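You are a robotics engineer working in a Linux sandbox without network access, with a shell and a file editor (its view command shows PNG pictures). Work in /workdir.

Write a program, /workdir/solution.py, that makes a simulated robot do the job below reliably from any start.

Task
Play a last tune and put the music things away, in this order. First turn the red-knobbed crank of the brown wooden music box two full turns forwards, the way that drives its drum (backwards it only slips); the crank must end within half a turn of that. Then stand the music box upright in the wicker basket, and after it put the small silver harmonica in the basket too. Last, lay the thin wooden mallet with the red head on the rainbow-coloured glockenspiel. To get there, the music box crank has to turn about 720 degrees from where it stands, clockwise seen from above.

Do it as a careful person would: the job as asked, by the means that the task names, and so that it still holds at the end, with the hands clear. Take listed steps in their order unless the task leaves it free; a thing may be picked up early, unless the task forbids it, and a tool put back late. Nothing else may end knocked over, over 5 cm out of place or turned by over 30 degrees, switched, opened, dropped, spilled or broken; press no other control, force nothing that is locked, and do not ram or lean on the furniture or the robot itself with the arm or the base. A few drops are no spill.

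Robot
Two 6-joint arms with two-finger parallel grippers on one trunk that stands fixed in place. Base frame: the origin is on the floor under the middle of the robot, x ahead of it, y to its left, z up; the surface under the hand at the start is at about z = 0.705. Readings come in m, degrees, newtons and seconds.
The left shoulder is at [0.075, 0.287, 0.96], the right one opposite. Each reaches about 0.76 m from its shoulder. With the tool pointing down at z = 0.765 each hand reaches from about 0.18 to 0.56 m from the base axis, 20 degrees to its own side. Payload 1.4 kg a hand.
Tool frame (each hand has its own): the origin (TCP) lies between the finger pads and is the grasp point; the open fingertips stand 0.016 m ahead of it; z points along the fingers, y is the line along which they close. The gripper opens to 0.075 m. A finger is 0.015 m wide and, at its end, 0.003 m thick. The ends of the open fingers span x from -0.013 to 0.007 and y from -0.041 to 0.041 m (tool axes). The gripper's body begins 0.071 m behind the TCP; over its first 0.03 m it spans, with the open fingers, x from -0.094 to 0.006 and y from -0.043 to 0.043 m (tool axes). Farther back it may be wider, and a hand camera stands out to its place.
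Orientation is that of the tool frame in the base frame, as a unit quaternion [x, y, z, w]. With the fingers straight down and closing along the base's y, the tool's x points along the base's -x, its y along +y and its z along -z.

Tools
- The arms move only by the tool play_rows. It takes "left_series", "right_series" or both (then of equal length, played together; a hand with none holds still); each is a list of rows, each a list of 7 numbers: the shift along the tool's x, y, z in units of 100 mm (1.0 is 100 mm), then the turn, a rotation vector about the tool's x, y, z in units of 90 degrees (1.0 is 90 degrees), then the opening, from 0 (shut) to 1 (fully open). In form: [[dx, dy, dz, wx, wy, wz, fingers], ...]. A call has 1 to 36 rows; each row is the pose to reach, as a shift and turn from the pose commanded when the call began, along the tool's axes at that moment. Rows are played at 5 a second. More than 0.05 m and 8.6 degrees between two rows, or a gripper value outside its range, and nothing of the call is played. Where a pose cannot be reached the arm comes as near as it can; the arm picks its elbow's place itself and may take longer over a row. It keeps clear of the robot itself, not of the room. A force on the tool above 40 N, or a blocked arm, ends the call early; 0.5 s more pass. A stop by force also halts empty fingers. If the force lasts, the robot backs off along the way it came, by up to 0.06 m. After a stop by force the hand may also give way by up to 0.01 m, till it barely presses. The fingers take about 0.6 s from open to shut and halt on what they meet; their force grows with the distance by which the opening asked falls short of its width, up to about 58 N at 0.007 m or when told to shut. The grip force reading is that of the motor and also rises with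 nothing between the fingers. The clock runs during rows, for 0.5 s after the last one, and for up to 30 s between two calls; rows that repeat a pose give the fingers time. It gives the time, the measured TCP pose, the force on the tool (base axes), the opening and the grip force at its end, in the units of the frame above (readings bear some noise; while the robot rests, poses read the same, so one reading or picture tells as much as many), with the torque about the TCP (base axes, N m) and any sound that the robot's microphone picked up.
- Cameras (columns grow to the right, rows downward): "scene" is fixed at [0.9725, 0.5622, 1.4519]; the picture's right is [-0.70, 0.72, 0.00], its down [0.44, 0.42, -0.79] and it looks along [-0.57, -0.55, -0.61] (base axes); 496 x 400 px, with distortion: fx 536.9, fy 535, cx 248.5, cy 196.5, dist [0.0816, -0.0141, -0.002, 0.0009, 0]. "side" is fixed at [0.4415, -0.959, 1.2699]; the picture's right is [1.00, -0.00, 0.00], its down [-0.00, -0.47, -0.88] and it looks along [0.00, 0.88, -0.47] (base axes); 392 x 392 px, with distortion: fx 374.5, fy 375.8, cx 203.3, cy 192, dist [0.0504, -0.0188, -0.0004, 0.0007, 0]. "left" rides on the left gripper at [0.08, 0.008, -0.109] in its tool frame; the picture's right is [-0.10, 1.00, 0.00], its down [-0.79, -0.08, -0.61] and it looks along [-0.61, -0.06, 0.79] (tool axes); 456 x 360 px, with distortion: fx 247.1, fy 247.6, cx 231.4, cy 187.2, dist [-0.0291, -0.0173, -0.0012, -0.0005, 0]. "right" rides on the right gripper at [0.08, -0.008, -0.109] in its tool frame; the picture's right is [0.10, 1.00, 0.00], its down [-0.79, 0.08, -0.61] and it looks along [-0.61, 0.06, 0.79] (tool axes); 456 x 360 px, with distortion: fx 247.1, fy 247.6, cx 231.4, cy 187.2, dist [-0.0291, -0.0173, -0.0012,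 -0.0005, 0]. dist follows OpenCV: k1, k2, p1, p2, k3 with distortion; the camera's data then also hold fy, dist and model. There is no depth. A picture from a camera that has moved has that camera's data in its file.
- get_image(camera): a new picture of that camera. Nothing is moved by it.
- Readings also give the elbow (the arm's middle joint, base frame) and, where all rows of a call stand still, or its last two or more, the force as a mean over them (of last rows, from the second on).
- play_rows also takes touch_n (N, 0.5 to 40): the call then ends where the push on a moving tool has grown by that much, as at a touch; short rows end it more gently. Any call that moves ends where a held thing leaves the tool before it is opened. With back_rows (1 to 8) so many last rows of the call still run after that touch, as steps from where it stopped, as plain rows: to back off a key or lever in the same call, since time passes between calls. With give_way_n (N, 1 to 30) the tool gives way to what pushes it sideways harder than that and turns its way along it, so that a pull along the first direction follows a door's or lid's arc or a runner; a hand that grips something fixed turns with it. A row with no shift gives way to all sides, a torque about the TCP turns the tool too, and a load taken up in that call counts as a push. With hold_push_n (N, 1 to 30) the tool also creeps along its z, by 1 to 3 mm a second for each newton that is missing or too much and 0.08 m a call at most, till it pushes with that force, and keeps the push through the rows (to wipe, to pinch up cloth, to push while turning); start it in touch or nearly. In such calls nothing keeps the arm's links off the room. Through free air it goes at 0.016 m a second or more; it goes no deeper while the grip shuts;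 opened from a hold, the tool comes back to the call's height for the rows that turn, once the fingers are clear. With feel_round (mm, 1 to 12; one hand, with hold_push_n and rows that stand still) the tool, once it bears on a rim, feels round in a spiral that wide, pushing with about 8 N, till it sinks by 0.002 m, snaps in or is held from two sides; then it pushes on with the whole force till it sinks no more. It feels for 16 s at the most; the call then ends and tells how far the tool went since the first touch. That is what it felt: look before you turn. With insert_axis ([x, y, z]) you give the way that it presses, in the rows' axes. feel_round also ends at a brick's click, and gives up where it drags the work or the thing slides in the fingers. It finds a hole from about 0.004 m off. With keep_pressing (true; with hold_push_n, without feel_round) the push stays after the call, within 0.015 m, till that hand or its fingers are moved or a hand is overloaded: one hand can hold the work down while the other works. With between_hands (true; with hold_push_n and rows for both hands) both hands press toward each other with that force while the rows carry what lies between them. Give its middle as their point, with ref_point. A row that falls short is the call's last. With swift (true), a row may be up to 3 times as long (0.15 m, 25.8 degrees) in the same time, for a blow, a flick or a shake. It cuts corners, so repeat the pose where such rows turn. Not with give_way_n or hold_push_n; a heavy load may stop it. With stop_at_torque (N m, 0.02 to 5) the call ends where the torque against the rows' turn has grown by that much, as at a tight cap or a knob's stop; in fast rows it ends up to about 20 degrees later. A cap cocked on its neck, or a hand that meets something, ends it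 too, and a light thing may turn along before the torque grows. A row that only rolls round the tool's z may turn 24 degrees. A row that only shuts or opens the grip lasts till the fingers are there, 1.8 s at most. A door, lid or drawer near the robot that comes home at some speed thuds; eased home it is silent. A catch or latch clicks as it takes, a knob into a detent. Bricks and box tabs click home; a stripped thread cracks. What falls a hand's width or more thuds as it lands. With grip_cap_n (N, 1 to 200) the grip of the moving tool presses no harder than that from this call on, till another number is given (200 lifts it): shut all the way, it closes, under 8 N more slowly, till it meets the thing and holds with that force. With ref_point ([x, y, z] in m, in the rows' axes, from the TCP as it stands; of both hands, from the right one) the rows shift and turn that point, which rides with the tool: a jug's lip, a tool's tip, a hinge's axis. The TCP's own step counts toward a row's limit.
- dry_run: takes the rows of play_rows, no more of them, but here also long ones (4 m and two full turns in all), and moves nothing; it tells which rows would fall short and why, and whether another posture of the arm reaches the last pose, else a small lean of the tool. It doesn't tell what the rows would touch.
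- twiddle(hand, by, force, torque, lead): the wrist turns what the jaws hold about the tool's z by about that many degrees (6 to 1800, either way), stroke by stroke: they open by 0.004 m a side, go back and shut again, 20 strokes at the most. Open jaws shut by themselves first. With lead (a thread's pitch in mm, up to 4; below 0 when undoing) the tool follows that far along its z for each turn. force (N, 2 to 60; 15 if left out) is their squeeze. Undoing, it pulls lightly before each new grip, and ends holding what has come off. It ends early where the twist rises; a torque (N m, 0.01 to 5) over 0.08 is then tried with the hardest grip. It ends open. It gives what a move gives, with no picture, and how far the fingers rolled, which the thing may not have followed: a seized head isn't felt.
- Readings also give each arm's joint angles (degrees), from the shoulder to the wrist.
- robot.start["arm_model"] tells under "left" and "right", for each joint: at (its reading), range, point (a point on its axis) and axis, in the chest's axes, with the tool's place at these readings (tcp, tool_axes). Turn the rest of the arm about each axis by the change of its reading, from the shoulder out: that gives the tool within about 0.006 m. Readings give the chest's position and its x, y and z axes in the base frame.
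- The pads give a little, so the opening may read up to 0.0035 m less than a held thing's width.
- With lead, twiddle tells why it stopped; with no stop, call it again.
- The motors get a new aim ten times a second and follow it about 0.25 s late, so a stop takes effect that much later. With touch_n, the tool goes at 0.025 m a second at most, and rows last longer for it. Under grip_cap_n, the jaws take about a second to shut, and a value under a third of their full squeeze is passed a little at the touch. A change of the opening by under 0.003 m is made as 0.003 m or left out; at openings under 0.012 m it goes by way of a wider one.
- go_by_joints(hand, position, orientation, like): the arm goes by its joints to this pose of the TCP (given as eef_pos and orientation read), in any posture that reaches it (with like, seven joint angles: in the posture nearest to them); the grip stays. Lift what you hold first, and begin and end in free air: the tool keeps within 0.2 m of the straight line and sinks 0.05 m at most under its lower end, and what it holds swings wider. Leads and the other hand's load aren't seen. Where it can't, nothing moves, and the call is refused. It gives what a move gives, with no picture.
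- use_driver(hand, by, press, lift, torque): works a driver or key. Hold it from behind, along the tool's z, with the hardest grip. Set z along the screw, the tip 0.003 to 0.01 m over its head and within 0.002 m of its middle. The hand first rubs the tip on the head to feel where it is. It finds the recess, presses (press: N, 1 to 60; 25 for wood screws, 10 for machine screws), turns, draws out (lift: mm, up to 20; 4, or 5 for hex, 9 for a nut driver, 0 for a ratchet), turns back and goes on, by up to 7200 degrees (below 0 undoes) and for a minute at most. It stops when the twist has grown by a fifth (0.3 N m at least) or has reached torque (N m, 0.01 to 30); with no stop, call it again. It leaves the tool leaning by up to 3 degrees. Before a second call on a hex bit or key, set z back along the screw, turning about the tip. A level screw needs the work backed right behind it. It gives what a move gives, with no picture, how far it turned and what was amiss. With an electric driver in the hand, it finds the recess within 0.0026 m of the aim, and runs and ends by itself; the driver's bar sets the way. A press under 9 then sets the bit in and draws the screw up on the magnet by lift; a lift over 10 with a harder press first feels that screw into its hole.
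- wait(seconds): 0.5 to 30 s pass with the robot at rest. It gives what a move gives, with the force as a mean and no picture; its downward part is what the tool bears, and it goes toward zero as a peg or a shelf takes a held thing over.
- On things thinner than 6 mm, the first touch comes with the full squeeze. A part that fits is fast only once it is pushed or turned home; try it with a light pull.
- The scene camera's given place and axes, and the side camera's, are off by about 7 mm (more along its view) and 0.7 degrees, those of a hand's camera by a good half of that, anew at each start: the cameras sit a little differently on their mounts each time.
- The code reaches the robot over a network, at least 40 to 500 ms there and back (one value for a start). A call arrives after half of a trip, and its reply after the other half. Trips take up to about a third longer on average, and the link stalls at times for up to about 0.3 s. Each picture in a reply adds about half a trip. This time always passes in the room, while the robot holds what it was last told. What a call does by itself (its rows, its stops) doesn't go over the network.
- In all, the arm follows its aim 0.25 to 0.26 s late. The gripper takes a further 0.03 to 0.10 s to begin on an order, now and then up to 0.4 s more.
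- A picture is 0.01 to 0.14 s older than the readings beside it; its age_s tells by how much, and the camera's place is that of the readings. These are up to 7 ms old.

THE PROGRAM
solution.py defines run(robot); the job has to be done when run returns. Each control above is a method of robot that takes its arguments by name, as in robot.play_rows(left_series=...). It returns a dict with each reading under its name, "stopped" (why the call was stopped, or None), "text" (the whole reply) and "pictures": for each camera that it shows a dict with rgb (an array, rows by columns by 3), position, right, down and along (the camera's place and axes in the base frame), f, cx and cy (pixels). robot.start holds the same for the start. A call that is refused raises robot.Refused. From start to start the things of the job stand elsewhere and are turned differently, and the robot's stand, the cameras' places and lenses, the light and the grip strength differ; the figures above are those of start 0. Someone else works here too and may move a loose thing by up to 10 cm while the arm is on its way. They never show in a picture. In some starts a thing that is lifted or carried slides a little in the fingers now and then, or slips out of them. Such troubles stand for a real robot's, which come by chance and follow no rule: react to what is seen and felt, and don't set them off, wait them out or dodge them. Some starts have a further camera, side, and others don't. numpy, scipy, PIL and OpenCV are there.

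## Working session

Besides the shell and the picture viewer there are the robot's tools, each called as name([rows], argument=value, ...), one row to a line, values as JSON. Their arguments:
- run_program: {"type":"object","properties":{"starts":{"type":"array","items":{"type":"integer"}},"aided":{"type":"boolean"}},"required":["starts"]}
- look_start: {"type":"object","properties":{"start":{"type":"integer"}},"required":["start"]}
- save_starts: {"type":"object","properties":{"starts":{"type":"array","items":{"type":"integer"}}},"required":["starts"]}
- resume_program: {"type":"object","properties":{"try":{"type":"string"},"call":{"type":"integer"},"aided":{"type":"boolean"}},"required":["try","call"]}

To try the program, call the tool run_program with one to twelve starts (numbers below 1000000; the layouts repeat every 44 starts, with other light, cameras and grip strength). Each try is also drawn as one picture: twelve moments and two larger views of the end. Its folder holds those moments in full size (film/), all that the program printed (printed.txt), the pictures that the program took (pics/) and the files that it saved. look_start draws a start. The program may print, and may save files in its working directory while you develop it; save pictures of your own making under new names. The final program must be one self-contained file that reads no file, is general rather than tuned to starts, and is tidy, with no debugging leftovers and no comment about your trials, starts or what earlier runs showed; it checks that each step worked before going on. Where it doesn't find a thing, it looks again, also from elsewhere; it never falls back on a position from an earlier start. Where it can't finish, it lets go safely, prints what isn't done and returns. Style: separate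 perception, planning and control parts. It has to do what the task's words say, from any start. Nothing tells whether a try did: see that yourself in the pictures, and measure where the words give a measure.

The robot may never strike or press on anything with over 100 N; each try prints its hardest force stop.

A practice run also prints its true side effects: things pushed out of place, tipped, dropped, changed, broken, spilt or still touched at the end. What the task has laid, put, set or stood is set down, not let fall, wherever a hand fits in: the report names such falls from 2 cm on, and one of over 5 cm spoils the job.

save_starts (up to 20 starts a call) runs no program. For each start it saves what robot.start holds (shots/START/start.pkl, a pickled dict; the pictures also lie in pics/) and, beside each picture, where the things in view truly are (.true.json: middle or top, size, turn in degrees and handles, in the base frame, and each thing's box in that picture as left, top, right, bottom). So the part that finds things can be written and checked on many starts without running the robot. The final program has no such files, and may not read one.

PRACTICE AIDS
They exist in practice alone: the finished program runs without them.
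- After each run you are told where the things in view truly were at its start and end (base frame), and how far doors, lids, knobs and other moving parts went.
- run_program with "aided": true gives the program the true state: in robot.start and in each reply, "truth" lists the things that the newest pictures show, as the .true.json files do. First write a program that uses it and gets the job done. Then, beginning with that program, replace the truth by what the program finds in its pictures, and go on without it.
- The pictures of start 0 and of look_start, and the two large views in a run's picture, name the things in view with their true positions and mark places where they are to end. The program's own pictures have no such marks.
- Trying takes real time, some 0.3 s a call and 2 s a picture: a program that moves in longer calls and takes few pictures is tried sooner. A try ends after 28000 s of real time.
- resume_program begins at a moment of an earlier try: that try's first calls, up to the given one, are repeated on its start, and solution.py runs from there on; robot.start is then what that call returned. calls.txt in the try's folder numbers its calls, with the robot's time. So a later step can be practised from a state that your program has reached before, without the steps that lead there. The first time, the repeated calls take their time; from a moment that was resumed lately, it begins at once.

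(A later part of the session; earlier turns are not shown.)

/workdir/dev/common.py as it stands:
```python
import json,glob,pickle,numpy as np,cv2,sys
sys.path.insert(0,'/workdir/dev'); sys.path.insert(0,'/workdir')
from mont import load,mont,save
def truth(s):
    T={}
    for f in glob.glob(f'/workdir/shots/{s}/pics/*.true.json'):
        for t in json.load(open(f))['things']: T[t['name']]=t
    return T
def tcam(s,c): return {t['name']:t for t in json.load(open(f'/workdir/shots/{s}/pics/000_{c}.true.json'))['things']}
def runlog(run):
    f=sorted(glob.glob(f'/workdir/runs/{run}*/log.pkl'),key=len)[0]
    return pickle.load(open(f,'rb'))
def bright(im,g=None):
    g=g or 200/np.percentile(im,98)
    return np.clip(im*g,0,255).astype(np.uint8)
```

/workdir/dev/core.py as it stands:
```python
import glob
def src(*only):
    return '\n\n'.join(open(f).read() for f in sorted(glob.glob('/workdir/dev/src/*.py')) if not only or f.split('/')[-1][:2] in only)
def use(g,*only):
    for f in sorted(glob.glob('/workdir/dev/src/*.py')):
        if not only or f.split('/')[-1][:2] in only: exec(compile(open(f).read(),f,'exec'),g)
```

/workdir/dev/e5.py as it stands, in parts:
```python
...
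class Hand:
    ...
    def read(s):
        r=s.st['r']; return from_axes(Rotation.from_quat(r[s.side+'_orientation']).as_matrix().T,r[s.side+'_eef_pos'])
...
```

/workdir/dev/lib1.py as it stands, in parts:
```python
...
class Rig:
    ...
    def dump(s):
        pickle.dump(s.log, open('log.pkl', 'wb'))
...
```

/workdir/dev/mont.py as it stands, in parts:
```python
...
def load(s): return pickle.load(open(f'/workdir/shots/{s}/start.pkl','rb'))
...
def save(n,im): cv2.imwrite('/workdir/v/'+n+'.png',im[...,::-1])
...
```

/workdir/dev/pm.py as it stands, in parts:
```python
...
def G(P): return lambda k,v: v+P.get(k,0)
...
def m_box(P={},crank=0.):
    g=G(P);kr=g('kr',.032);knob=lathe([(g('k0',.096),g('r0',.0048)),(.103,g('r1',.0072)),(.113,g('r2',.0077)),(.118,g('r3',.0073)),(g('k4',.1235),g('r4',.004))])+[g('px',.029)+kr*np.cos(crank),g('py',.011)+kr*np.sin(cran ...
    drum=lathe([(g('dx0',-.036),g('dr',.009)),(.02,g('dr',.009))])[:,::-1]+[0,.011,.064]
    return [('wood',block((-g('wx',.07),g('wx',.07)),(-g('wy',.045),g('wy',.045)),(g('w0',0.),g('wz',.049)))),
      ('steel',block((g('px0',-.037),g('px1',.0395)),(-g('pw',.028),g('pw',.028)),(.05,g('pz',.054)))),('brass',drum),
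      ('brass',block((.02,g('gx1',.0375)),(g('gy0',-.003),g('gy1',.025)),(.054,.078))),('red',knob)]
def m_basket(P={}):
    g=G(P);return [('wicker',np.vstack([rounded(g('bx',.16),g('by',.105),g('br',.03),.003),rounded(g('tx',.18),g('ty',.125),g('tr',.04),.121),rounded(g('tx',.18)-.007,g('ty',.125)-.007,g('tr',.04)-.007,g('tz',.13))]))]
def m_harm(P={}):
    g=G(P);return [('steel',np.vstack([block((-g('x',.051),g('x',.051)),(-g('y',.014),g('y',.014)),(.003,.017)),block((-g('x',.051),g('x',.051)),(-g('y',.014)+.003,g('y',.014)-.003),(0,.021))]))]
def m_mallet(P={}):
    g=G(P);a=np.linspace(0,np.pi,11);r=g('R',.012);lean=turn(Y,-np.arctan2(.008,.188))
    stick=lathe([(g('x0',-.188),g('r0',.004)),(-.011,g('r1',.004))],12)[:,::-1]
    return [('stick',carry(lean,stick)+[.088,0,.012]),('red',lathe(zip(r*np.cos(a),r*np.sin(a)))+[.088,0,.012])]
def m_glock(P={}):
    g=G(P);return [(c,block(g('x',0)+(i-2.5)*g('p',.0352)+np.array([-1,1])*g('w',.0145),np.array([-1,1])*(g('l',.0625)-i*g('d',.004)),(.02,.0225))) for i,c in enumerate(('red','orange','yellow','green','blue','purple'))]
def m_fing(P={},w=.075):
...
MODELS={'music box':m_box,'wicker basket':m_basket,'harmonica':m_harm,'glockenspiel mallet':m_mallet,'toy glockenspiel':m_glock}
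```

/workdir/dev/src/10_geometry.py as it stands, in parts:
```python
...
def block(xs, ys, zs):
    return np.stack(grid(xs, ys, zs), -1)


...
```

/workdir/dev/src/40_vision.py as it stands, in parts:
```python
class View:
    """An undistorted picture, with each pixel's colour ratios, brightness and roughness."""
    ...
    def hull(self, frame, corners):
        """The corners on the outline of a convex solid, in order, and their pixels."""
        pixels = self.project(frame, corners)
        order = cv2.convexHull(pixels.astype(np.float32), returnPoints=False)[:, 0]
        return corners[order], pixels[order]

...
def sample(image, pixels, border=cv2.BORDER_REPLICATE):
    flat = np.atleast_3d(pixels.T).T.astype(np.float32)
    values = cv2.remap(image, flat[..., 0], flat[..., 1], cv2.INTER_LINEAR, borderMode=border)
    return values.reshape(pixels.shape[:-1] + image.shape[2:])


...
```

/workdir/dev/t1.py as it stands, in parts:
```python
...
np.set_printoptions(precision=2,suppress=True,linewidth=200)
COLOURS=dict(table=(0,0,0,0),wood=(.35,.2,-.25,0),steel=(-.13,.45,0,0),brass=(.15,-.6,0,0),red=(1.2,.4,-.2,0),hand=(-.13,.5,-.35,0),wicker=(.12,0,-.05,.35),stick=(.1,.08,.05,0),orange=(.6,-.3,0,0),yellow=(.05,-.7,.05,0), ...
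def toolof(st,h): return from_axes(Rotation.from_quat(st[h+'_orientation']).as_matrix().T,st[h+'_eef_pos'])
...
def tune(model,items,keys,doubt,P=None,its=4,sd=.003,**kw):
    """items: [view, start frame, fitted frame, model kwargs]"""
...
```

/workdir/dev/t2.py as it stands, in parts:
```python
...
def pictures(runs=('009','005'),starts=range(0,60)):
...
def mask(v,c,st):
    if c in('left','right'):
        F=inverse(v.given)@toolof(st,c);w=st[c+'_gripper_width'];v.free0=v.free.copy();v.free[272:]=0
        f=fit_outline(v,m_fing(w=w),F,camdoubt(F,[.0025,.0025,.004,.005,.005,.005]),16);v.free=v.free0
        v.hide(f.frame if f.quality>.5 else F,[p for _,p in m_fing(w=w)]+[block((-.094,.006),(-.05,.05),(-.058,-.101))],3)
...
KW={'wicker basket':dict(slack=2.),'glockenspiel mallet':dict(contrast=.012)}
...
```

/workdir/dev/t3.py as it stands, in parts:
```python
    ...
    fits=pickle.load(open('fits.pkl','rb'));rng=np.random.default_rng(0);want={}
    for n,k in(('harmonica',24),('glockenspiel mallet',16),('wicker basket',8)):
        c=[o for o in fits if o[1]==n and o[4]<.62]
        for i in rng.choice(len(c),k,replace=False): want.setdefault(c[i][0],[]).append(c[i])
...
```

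View /workdir/v/a.png

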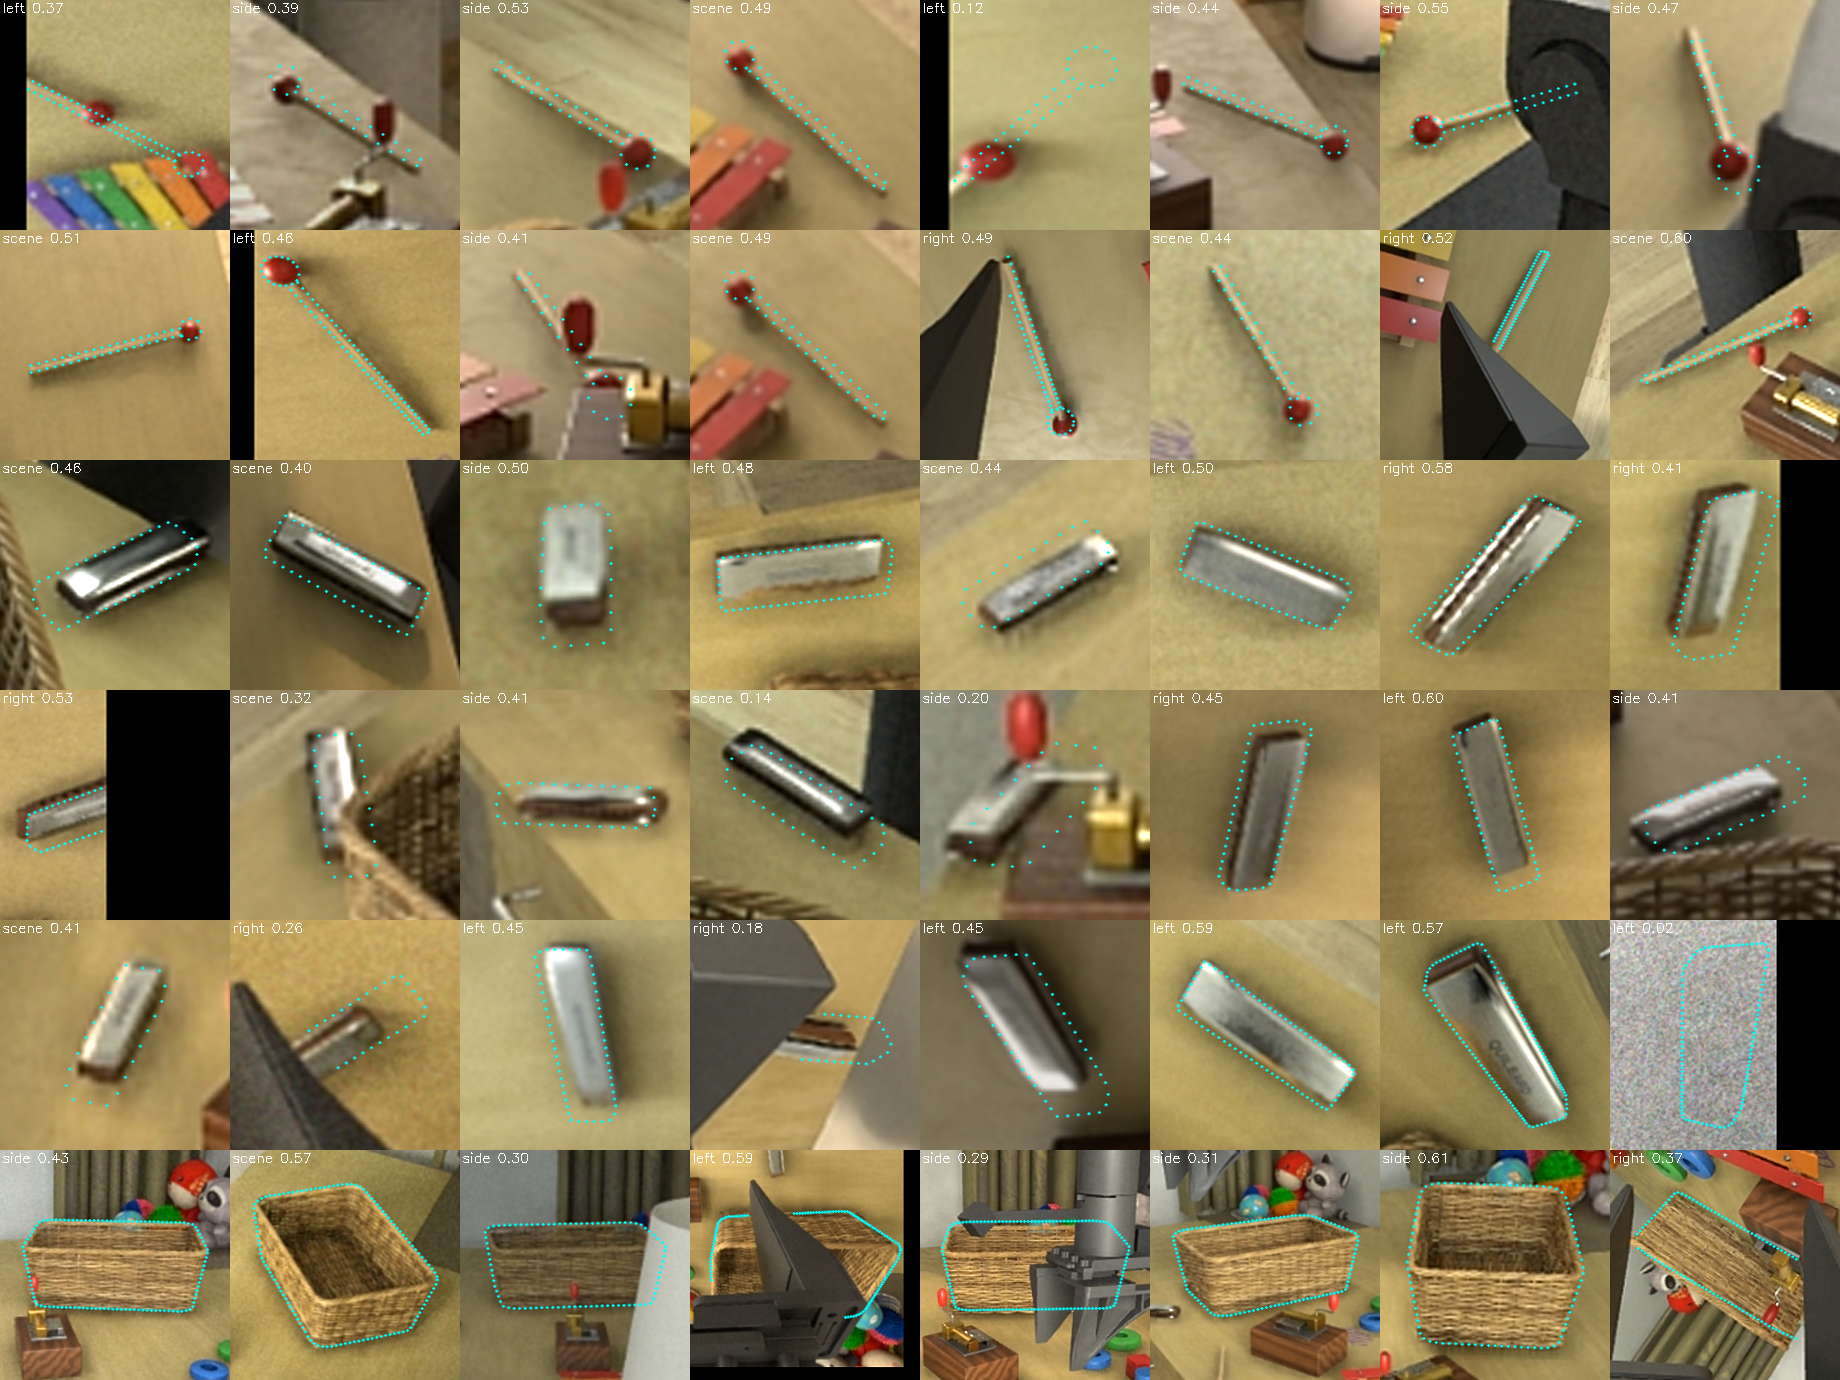

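```bash
cd /workdir/dev; cat > t4.py <<'EOF'
exec(open('t3.py').read().rsplit('if __'+'name__',1)[0])
fits=pickle.load(open('fits.pkl','rb'));want={}
for o in fits:
    if o[4]>.35 and(len(o[0])==3 or o[0][0]<12): want.setdefault(o[0],[]).append(o)
V={}
for key,c,p,st,T in pictures(starts=range(12)):
    if key in want: v=View(p);mask(v,c,st);V[key]=v;v.rgb0=v.rgb.astype(np.float16);v.free0=None
for gam in(1,2.2):
    for v in V.values(): v.rgb=255*(v.rgb0.astype(np.float32)/255)**gam
    for n,keys in(('music box',['wx','wy','wz','w0','px0','px1','pw','r2','dr']),('glockenspiel mallet',['R','r0','r1','x0']),('toy glockenspiel',['w','l','d','p','x']),('wicker basket',['bx','by','br','tx','ty','tr','tz']),('harmonica',['x','y'])):
        for far in(0,1):
            it=[[V[k],o[2],o[3],{},o[5]] for k in V for o in want[k] if o[1]==n and (o[3][2,3]>.5)==far]
            print(gam,n,'far' if far else 'near',len(it),end=' ');import io,contextlib;b=io.StringIO()
            with contextlib.redirect_stdout(b): tune(MODELS[n],it,keys,None,its=3,**KW.get(n,{}))
            print(b.getvalue().splitlines()[-1])
EOF
time python t4.py
```

```text
1 music box near 61 q [0.69 0.83 0.93] {'wx': -0.2, 'wy': -0.3, 'wz': -1.0, 'w0': -0.9, 'px0': 0.6, 'px1': -0.1, 'pw': -0.4, 'r2': -0.1, 'dr': 0.0}
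1 music box far 45 q [0.68 0.82 0.93] {'wx': -0.6, 'wy': -0.8, 'wz': -1.0, 'w0': -0.5, 'px0': 0.9, 'px1': 0.1, 'pw': 0.1, 'r2': -0.4, 'dr': -1.0}
1 glockenspiel mallet near 48 q [0.74 0.96 0.99] {'R': -0.7, 'r0': -0.7, 'r1': -0.4, 'x0': 16.7}
1 glockenspiel mallet far 35 q [0.56 0.79 0.99] {'R': -1.2, 'r0': -1.2, 'r1': -0.8, 'x0': 2.1}
1 toy glockenspiel near 48 q [0.68 0.91 0.99] {'w': -0.7, 'l': -0.7, 'd': -0.0, 'p': -0.2, 'x': 0.4}
1 toy glockenspiel far 44 q [0.69 0.83 0.88] {'w': -1.0, 'l': -0.6, 'd': -0.0, 'p': -0.3, 'x': 1.6}
1 wicker basket near 17 q [0.69 0.75 0.94] {'bx': 1.8, 'by': 2.1, 'br': -2.3, 'tx': 0.1, 'ty': 0.2, 'tr': -2.5, 'tz': -1.9}
1 wicker basket far 48 q [0.54 0.78 0.92] {'bx': 2.2, 'by': 0.8, 'br': -6.6, 'tx': -1.3, 'ty': -1.5, 'tr': -3.8, 'tz': -0.9}
1 harmonica near 52 q [0.5  0.77 0.87] {'x': -6.8, 'y': -2.2}
1 harmonica far 25 q [0.44 0.54 0.89] {'x': -2.8, 'y': -2.8}
2.2 music box near 61 q [0.67 0.81 0.9 ] {'wx': -0.3, 'wy': -0.3, 'wz': -0.9, 'w0': -0.9, 'px0': 0.7, 'px1': -0.3, 'pw': -0.5, 'r2': -0.1, 'dr': -0.2}
2.2 music box far 45 q [0.65 0.77 0.9 ] {'wx': -0.5, 'wy': -0.6, 'wz': -0.8, 'w0': -0.9, 'px0': 0.6, 'px1': -0.2, 'pw': 0.0, 'r2': -0.4, 'dr': -1.3}
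2.2 glockenspiel mallet near 48 q [0.75 0.95 0.99] {'R': -0.8, 'r0': -0.9, 'r1': -0.6, 'x0': 17.3}
2.2 glockenspiel mallet far 35 q [0.56 0.74 0.97] {'R': -1.9, 'r0': -1.3, 'r1': -1.0, 'x0': 3.3}
2.2 toy glockenspiel near 48 q [0.62 0.9  0.99] {'w': -0.8, 'l': -0.7, 'd': 0.0, 'p': -0.2, 'x': 0.7}
2.2 toy glockenspiel far 44 q [0.67 0.8  0.85] {'w': -1.2, 'l': -0.5, 'd': 0.0, 'p': -0.3, 'x': 2.5}
2.2 wicker basket near 17 q [0.69 0.75 0.94] {'bx': 1.9, 'by': 2.0, 'br': -2.1, 'tx': 0.2, 'ty': 0.1, 'tr': -2.3, 'tz': -1.8}
2.2 wicker basket far 48 q [0.55 0.76 0.92] {'bx': 2.0, 'by': 0.9, 'br': -6.5, 'tx': -1.3, 'ty': -1.5, 'tr': -3.9, 'tz': -1.3}
2.2 harmonica near 52 q [0.53 0.73 0.9 ] {'x': -7.4, 'y': -2.5}
2.2 harmonica far 25 q [0.4  0.51 0.79] {'x': -2.7, 'y': -2.4}
real	1m0.928s
user	1m0.019s
sys	0m1.595s
```

```bash
cd /workdir/dev; python - <<'EOF'
s=open('pm.py').read()
i=s.index('def m_harm');j=s.index('def m_mallet')
s=s[:i]+'''def m_harm(P={}):
    g=G(P);pm=np.array([-1,1]);return [('dark',block(pm*g('x',.05),pm*g('y',.013),(g('z0',.001),g('z1',.015)))),('steel',block(pm*g('cx',.049),pm*g('cy',.013),(g('z2',.015),g('z3',.019))))]
'''+s[j:]
s=s.replace("g('r0',.004)","g('r0',.0033)").replace("g('r1',.004)","g('r1',.0035)").replace("g('R',.012)","g('R',.0114)").replace("g('w',.0145)","g('w',.0138)").replace("g('p',.0352)","g('p',.035)").replace("g('l',.0625)","g('l',.062)")
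s=s.replace("g('wz',.049)","g('wz',.048)").replace("g('px0',-.037)","g('px0',-.0365)").replace("g('bx',.16)","g('bx',.162)").replace("g('by',.105)","g('by',.107)").replace("g('br',.03)","g('br',.027)").replace("g('tr',.04)","g('tr',.037)").replace("g('tz',.13)","g('tz',.129)")
open('pm.py','w').write(s)
s=open('t1.py').read().replace("COLOURS=dict(","COLOURS=dict(dark=(0,.3,-.3,0),");open('t1.py','w').write(s)
s=open('t4.py').read().replace('for gam in(1,2.2)','for gam in(1,)').replace("for n,keys in((","for n,keys in[(('harmonica',['x','y','z0','cx','cy','z2','z3']))] or((");open('t4.py','w').write(s)
EOF
python t2.py | grep -v "box\|toy"; python t4.py;rm -f ../v/a.png; sed -i "s/(('harmonica',24),('glockenspiel mallet',16),('wicker basket',8))/(('harmonica',32),)/; s/o\[4\]<.62/o[4]<.75/" t3.py; python t3.py
```

```text
wicker basket ('scene',) 44 [0.58 0.67 0.79 0.87]
wicker basket ('side',) 44 [0.31 0.49 0.57 0.64]
wicker basket ('left', 'right') 26 [0.38 0.61 0.73 0.79]
wicker basket None 37 [0.6  0.69 0.76 0.82]
harmonica ('scene',) 44 [0.43 0.51 0.62 0.71]
harmonica ('side',) 44 [0.38 0.55 0.63 0.71]
harmonica ('left', 'right') 68 [0.56 0.65 0.71 0.79]
harmonica None 51 [0.15 0.52 0.65 0.73]
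glockenspiel mallet ('scene',) 44 [0.47 0.56 0.67 0.87]
glockenspiel mallet ('side',) 44 [0.35 0.63 0.83 0.97]
glockenspiel mallet ('left', 'right') 60 [0.58 0.9  0.97 0.99]
glockenspiel mallet None 43 [0.35 0.72 0.85 0.98]
1 harmonica near 52 q [0.62 0.79 0.92] {'x': -2.2, 'y': -1.4, 'z0': 1.6, 'cx': -0.8, 'cy': -0.8, 'z2': 2.0, 'z3': -0.2}
1 harmonica far 33 q [0.67 0.81 0.96] {'x': -2.4, 'y': -2.0, 'z0': 2.4, 'cx': -0.2, 'cy': -1.3, 'z2': 3.4, 'z3': -0.3}
```

View /workdir/v/a.png

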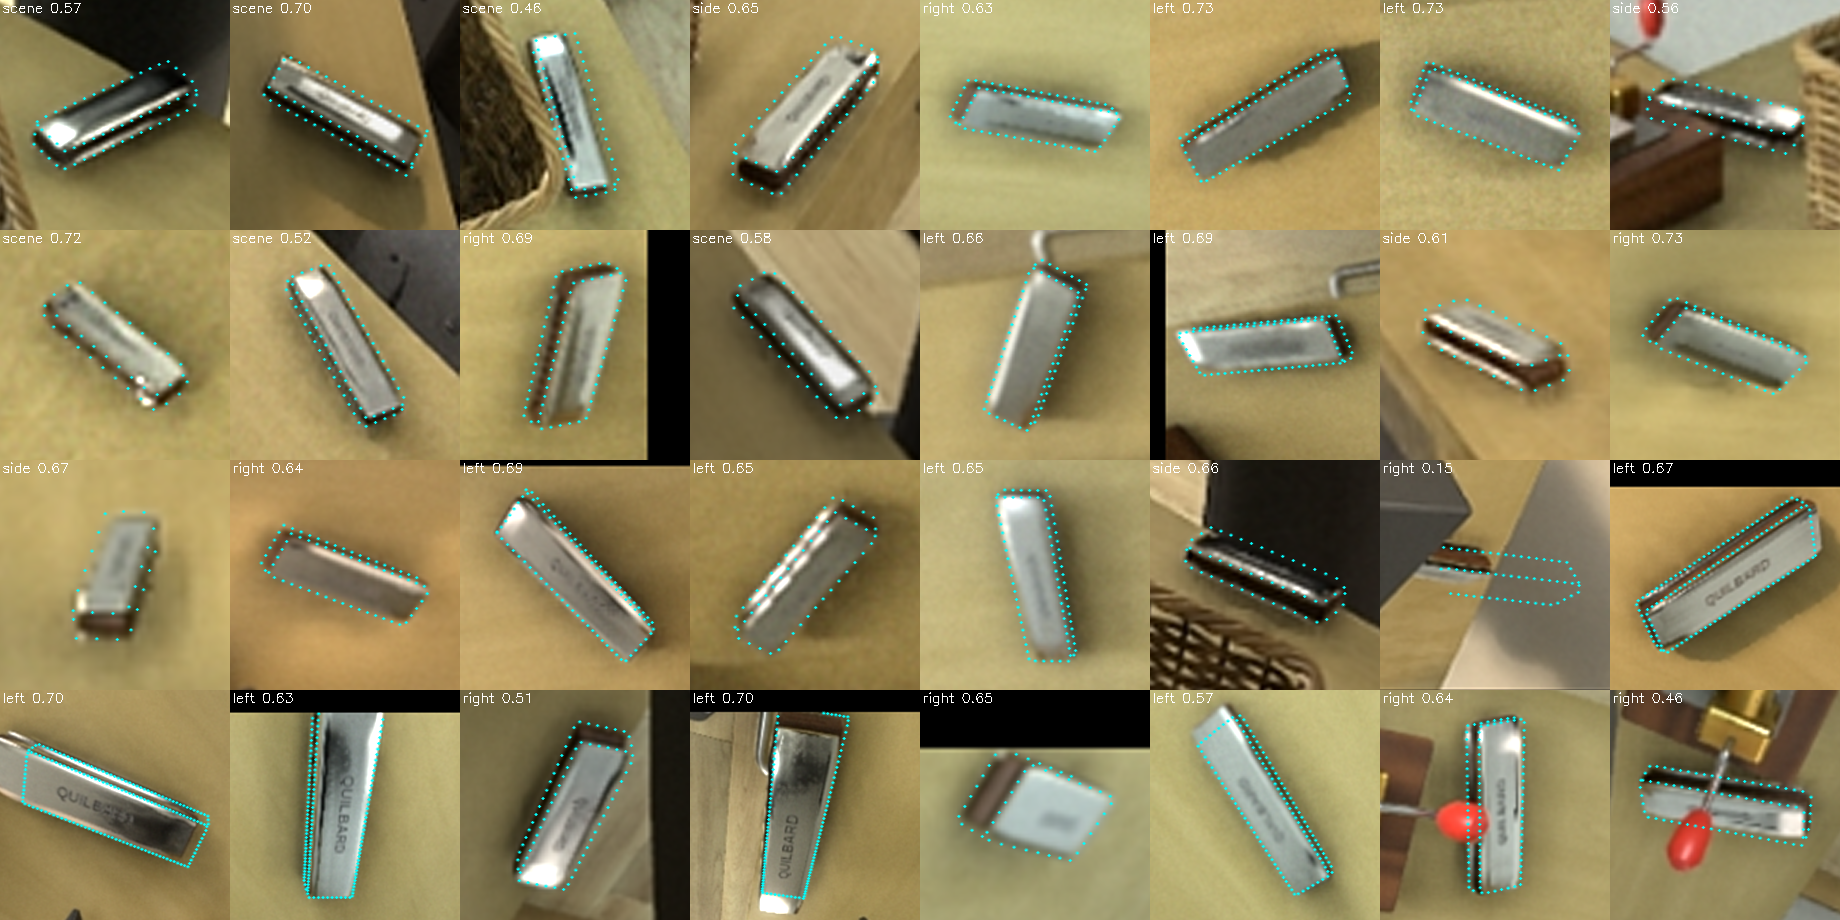

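```bash
cd /workdir/dev; sed -i "s/g('x',.05),pm\*g('y',.013),(g('z0',.001)/g('x',.0485),pm*g('y',.012),(g('z0',.002)/; s/g('cx',.049),pm\*g('cy',.013),(g('z2',.015)/g('cx',.0485),pm*g('cy',.0122),(g('z2',.017)/" pm.py; cat > t5.py <<'EOF'
exec(open('t3.py').read().rsplit('if __'+'name__',1)[0])
def ref(v):
    u=np.stack(np.meshgrid(np.arange(2,v.free.shape[1],5),np.arange(2,v.free.shape[0],5)),-1).reshape(-1,2)
    ray=np.c_[(u-v.centre)/v.focus,np.ones(len(u))]@v.given[:3,:3].T;P=v.given[:3,3]+ray*((.705-v.given[2,3])/np.minimum(ray[:,2],-1e-3))[:,None]
    f=sample(v.features,u)[(P[:,0]>.28)&(P[:,0]<.8)&(np.abs(P[:,1])<.55)&(sample(v.free,u)>.9)]
    if len(f)<50: return None,None
    return np.median(f[f[:,3]<=np.percentile(f[:,3],50)],0),f
if __name__=='__main__':
    fits=pickle.load(open('fits.pkl','rb'));want={};rng=np.random.default_rng(0)
    for o in fits:
        if o[4]>.6: want.setdefault(o[0],[]).append(o)
    S={};R={}
    for key,c,p,st,T in pictures(starts=range(44)):
        v=View(p);mask(v,c,st);r,f=ref(v)
        if r is None: continue
        R.setdefault((key[-2],c),[]).append(r);f=f[f[:,3]<=np.percentile(f[:,3],60)];S.setdefault('table',[]).append(f[rng.choice(len(f),40)]-r)
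        for o in want.get(key,[]):
            parts=MODELS[o[1]]();lab=np.zeros(v.free.shape,np.uint8)
            for i,(col,V) in enumerate(parts): cv2.fillConvexPoly(lab,np.round(v.hull(o[3],V)[1]).astype(np.int32),i+1)
            for i,(col,V) in enumerate(parts):
                m=cv2.erode(((lab==i+1)&(v.free>0)).astype(np.uint8),np.ones((2,2) if col=='stick' else(3,3)))>0
                if m.sum()>3: S.setdefault(col+' '+o[1][-4:],[]).append(v.features[m][rng.choice(m.sum(),40)]-r)
    pickle.dump(S,open('cols.pkl','wb'))
    for k,x in S.items(): x=np.vstack(x);q=np.percentile(x,[10,50,90],axis=0);print('%-14s'%k,q[1],q[0],q[2])
    for k,r in R.items():
        if len(r)>5: print(k,np.median(r,0),np.std(r,0))
    print(np.percentile([r[0] for r in R.values()],[0,10,50,90,100],axis=0))
    im=np.full((900,1800,3),255,np.uint8);col=dict(table=(150,150,0),wood=(110,50,10),steel=(100,160,200),brass=(220,160,0),red=(255,0,0),dark=(0,0,0),wicker=(255,0,255),stick=(0,220,220),orange=(255,120,0),yellow=(230,230,0),green=(0,180,0),blue=(0,0,255),purple=(140,0,200))
    for k,x in S.items():
        x=np.vstack(x)
        for f in x[rng.choice(len(x),900)]: cv2.circle(im,(int(420+f[0]*280),int(520-f[1]*280)),1,col[k.split()[0]],-1);cv2.circle(im,(int(1250+f[0]*330),int(300-f[2]*800)),1,col[k.split()[0]],-1)
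    save('a',im)
EOF
rm -f ../v/a.png; python t5.py
```

```text
table          [ 0.   -0.   -0.    0.01] [-0.02 -0.06 -0.09 -0.03] [0.03 0.05 0.04 0.09]
wood  box      [ 0.25  0.   -0.26  0.29] [ 0.14 -0.18 -0.38  0.16] [ 0.32  0.16 -0.16  0.4 ]
steel  box     [-0.08  0.31 -0.16  0.39] [-0.13  0.19 -0.32  0.22] [ 0.    0.36 -0.01  0.55]
brass  box     [ 0.1  -0.34 -0.13  0.46] [ 0.03 -0.64 -0.3   0.27] [ 0.25 -0.06  0.02  0.6 ]
red  box       [ 0.88  0.1  -0.26  0.35] [ 0.6  -0.11 -0.38  0.11] [ 1.08  0.25 -0.15  0.53]
wicker sket    [ 0.12 -0.07 -0.2   0.43] [ 0.06 -0.2  -0.35  0.31] [ 0.17  0.03 -0.05  0.54]
red piel       [ 0.86  0.21 -0.25  0.2 ] [ 0.49  0.12 -0.32  0.03] [ 1.04  0.3  -0.1   0.43]
orange piel    [ 0.4  -0.39 -0.07  0.18] [ 0.3  -0.6  -0.12  0.01] [ 0.45 -0.05  0.    0.45]
yellow piel    [ 0.06 -0.61  0.04  0.2 ] [ 0.02 -0.83 -0.01  0.  ] [ 0.07 -0.27  0.1   0.48]
green piel     [-0.68 -0.27 -0.02  0.26] [-0.82 -0.37 -0.07  0.04] [-0.41 -0.04  0.04  0.47]
blue piel      [-0.57  0.8  -0.1   0.26] [-0.72  0.61 -0.16  0.03] [-0.31  0.88 -0.03  0.46]
purple piel    [ 0.18  0.93 -0.17  0.23] [ 0.04  0.63 -0.23  0.02] [ 0.25  1.06 -0.05  0.43]
stick llet     [0.03 0.09 0.03 0.26] [ 0.    0.04 -0.04  0.14] [0.05 0.15 0.08 0.39]
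red llet       [ 0.88  0.12 -0.27  0.36] [ 0.43 -0.06 -0.4   0.24] [ 1.06  0.26 -0.09  0.49]
steel nica     [-0.11  0.33 -0.02  0.31] [-0.14  0.24 -0.13  0.12] [-0.06  0.37  0.09  0.54]
dark nica      [ 0.08  0.09 -0.27  0.39] [-0.04 -0.09 -0.42  0.23] [ 0.17  0.24 -0.14  0.58]
(1, 'right') [ 0.15 -0.48  1.42 -1.1 ] [0.01 0.02 0.03 0.02]
(1, 'left') [ 0.17 -0.47  1.41 -1.1 ] [0.02 0.04 0.04 0.07]
(5, 'right') [ 0.1  -0.44  1.44 -1.1 ] [0.   0.01 0.02 0.01]
(5, 'left') [ 0.06 -0.39  1.48 -1.05] [0.01 0.03 0.02 0.01]
(9, 'right') [ 0.03 -0.36  1.46 -1.09] [0.   0.01 0.02 0.01]
(9, 'left') [ 0.05 -0.4   1.44 -1.09] [0.01 0.01 0.02 0.02]
(13, 'right') [ 0.08 -0.37  1.43 -1.09] [0.01 0.01 0.02 0.03]
(13, 'left') [ 0.13 -0.43  1.38 -1.01] [0.04 0.12 0.1  0.04]
(20, 'right') [ 0.12 -0.43  1.42 -1.08] [0.01 0.02 0.02 0.02]
(20, 'left') [ 0.16 -0.46  1.36 -1.08] [0.03 0.03 0.03 0.1 ]
(24, 'right') [ 0.07 -0.41  1.35 -1.08] [0.01 0.04 0.02 0.01]
(24, 'left') [ 0.06 -0.38  1.38 -1.08] [0.01 0.02 0.04 0.09]
(28, 'right') [ 0.1  -0.43  1.36 -1.09] [0.   0.03 0.03 0.01]
(28, 'left') [ 0.13 -0.49  1.39 -1.07] [0.02 0.02 0.05 0.13]
(37, 'right') [ 0.09 -0.41  1.38 -1.05] [0.01 0.02 0.03 0.02]
(37, 'left') [ 0.11 -0.47  1.33 -1.04] [0.04 0.04 0.07 0.12]
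[[ 0.02 -0.52  1.31 -1.11]
 [ 0.07 -0.48  1.36 -1.09]
 [ 0.11 -0.43  1.41 -1.05]
 [ 0.16 -0.37  1.46 -0.99]
 [ 0.21 -0.33  1.5  -0.91]]
```

View /workdir/v/a.png

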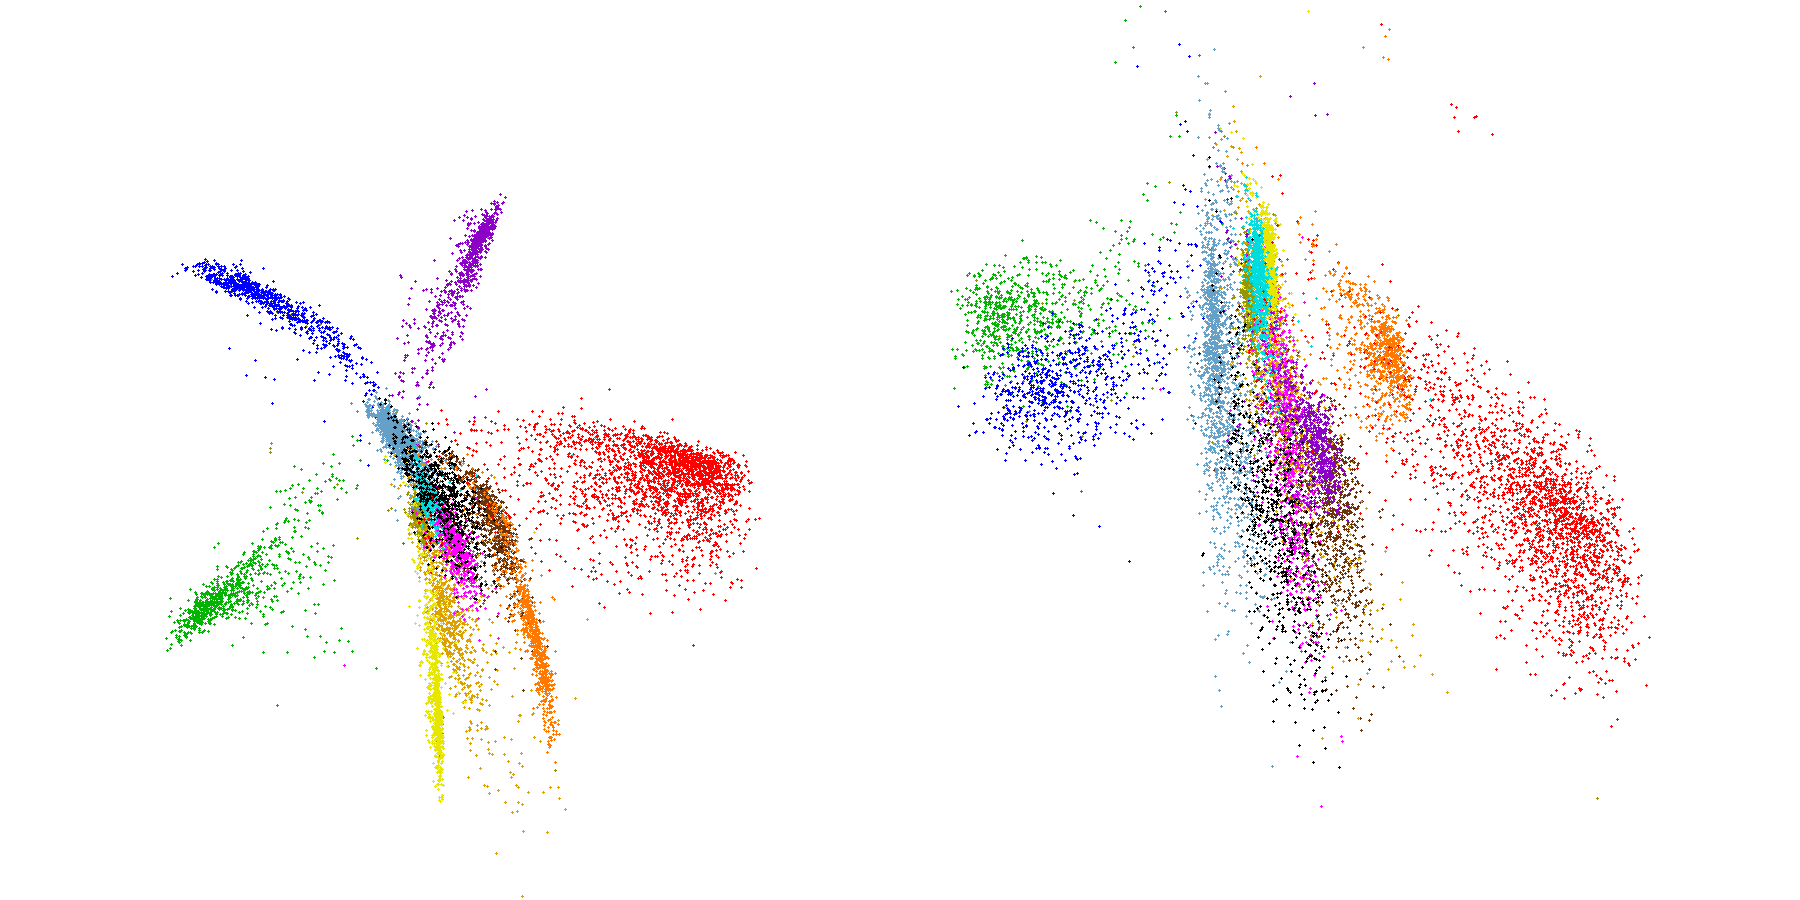

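```bash
cd /workdir/dev; cat > t6.py <<'EOF'
import pickle,numpy as np
np.set_printoptions(precision=2,suppress=True,linewidth=200)
S=pickle.load(open('cols.pkl','rb'))
for k,x in S.items():
    x=np.vstack(x);a=x[:,0]+.11;b=x[:,1]-.38;h=np.degrees(np.arctan2(b,a));s=np.hypot(a,b)
    print('%-13s'%k,*[np.percentile(v,[5,25,50,75,95]) for v in(h.round(),s,x[:,2],x[:,3])])
EOF
python t6.py
```

```text
table         [-78. -75. -74. -73. -64.] [0.32 0.38 0.4  0.42 0.57] [-0.15 -0.03 -0.    0.02  0.06] [-0.04 -0.01  0.01  0.03  0.15]
wood  box     [-59.   -51.   -46.   -42.   -35.95] [0.28 0.45 0.52 0.61 0.76] [-0.42 -0.32 -0.26 -0.21 -0.13] [0.12 0.23 0.29 0.35 0.46]
steel  box    [-136.  -88.  -69.  -55.  -11.] [0.02 0.05 0.08 0.14 0.27] [-0.36 -0.24 -0.16 -0.08  0.04] [0.18 0.3  0.39 0.48 0.61]
brass  box    [-78. -75. -73. -70. -64.] [0.35 0.62 0.75 0.88 1.22] [-0.35 -0.21 -0.13 -0.06  0.08] [0.21 0.37 0.46 0.54 0.64]
red  box      [-33. -22. -16. -11.  -6.] [0.69 0.89 1.04 1.17 1.29] [-0.41 -0.33 -0.26 -0.2  -0.11] [0.09 0.21 0.35 0.46 0.58]
wicker sket   [-69. -65. -63. -62. -58.] [0.36 0.45 0.5  0.57 0.69] [-0.39 -0.28 -0.2  -0.11 -0.01] [0.28 0.37 0.43 0.49 0.58]
red piel      [-22. -12.  -9.  -8.  -5.] [0.52 0.81 0.99 1.09 1.2 ] [-0.34 -0.29 -0.25 -0.19 -0.06] [0.01 0.07 0.2  0.34 0.48]
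orange piel   [-62. -59. -57. -53. -43.] [0.5  0.78 0.93 1.04 1.18] [-0.14 -0.09 -0.07 -0.04  0.03] [-0.01  0.05  0.18  0.33  0.52]
yellow piel   [-82. -81. -81. -79. -75.] [0.53 0.85 1.   1.13 1.27] [-0.02  0.02  0.04  0.07  0.11] [-0.01  0.06  0.2   0.33  0.54]
green piel    [-136. -134. -132. -129. -119.] [0.41 0.72 0.87 0.96 1.05] [-0.09 -0.05 -0.02  0.01  0.07] [0.02 0.1  0.26 0.39 0.52]
blue piel     [124. 134. 138. 140. 144.] [0.22 0.46 0.62 0.72 0.82] [-0.18 -0.13 -0.1  -0.07  0.03] [0.   0.09 0.26 0.38 0.5 ]
purple piel   [48. 60. 62. 64. 69.] [0.21 0.46 0.62 0.71 0.79] [-0.25 -0.2  -0.17 -0.13  0.02] [0.   0.1  0.23 0.35 0.46]
stick llet    [-69. -66. -64. -63. -60.] [0.24 0.3  0.32 0.35 0.4 ] [-0.07 -0.01  0.03  0.06  0.1 ] [0.11 0.2  0.26 0.31 0.42]
red llet      [-44. -22. -15. -10.  -6.] [0.45 0.85 1.03 1.15 1.24] [-0.43 -0.34 -0.27 -0.19 -0.05] [0.21 0.29 0.36 0.41 0.52]
steel nica    [-142.  -99.  -83.  -70.  126.] [0.02 0.04 0.06 0.09 0.21] [-0.17 -0.08 -0.02  0.03  0.14] [0.08 0.2  0.31 0.44 0.58]
dark nica     [-73. -64. -58. -52. -40.] [0.13 0.26 0.35 0.44 0.59] [-0.46 -0.34 -0.27 -0.2  -0.09] [0.2  0.3  0.39 0.5  0.64]
```

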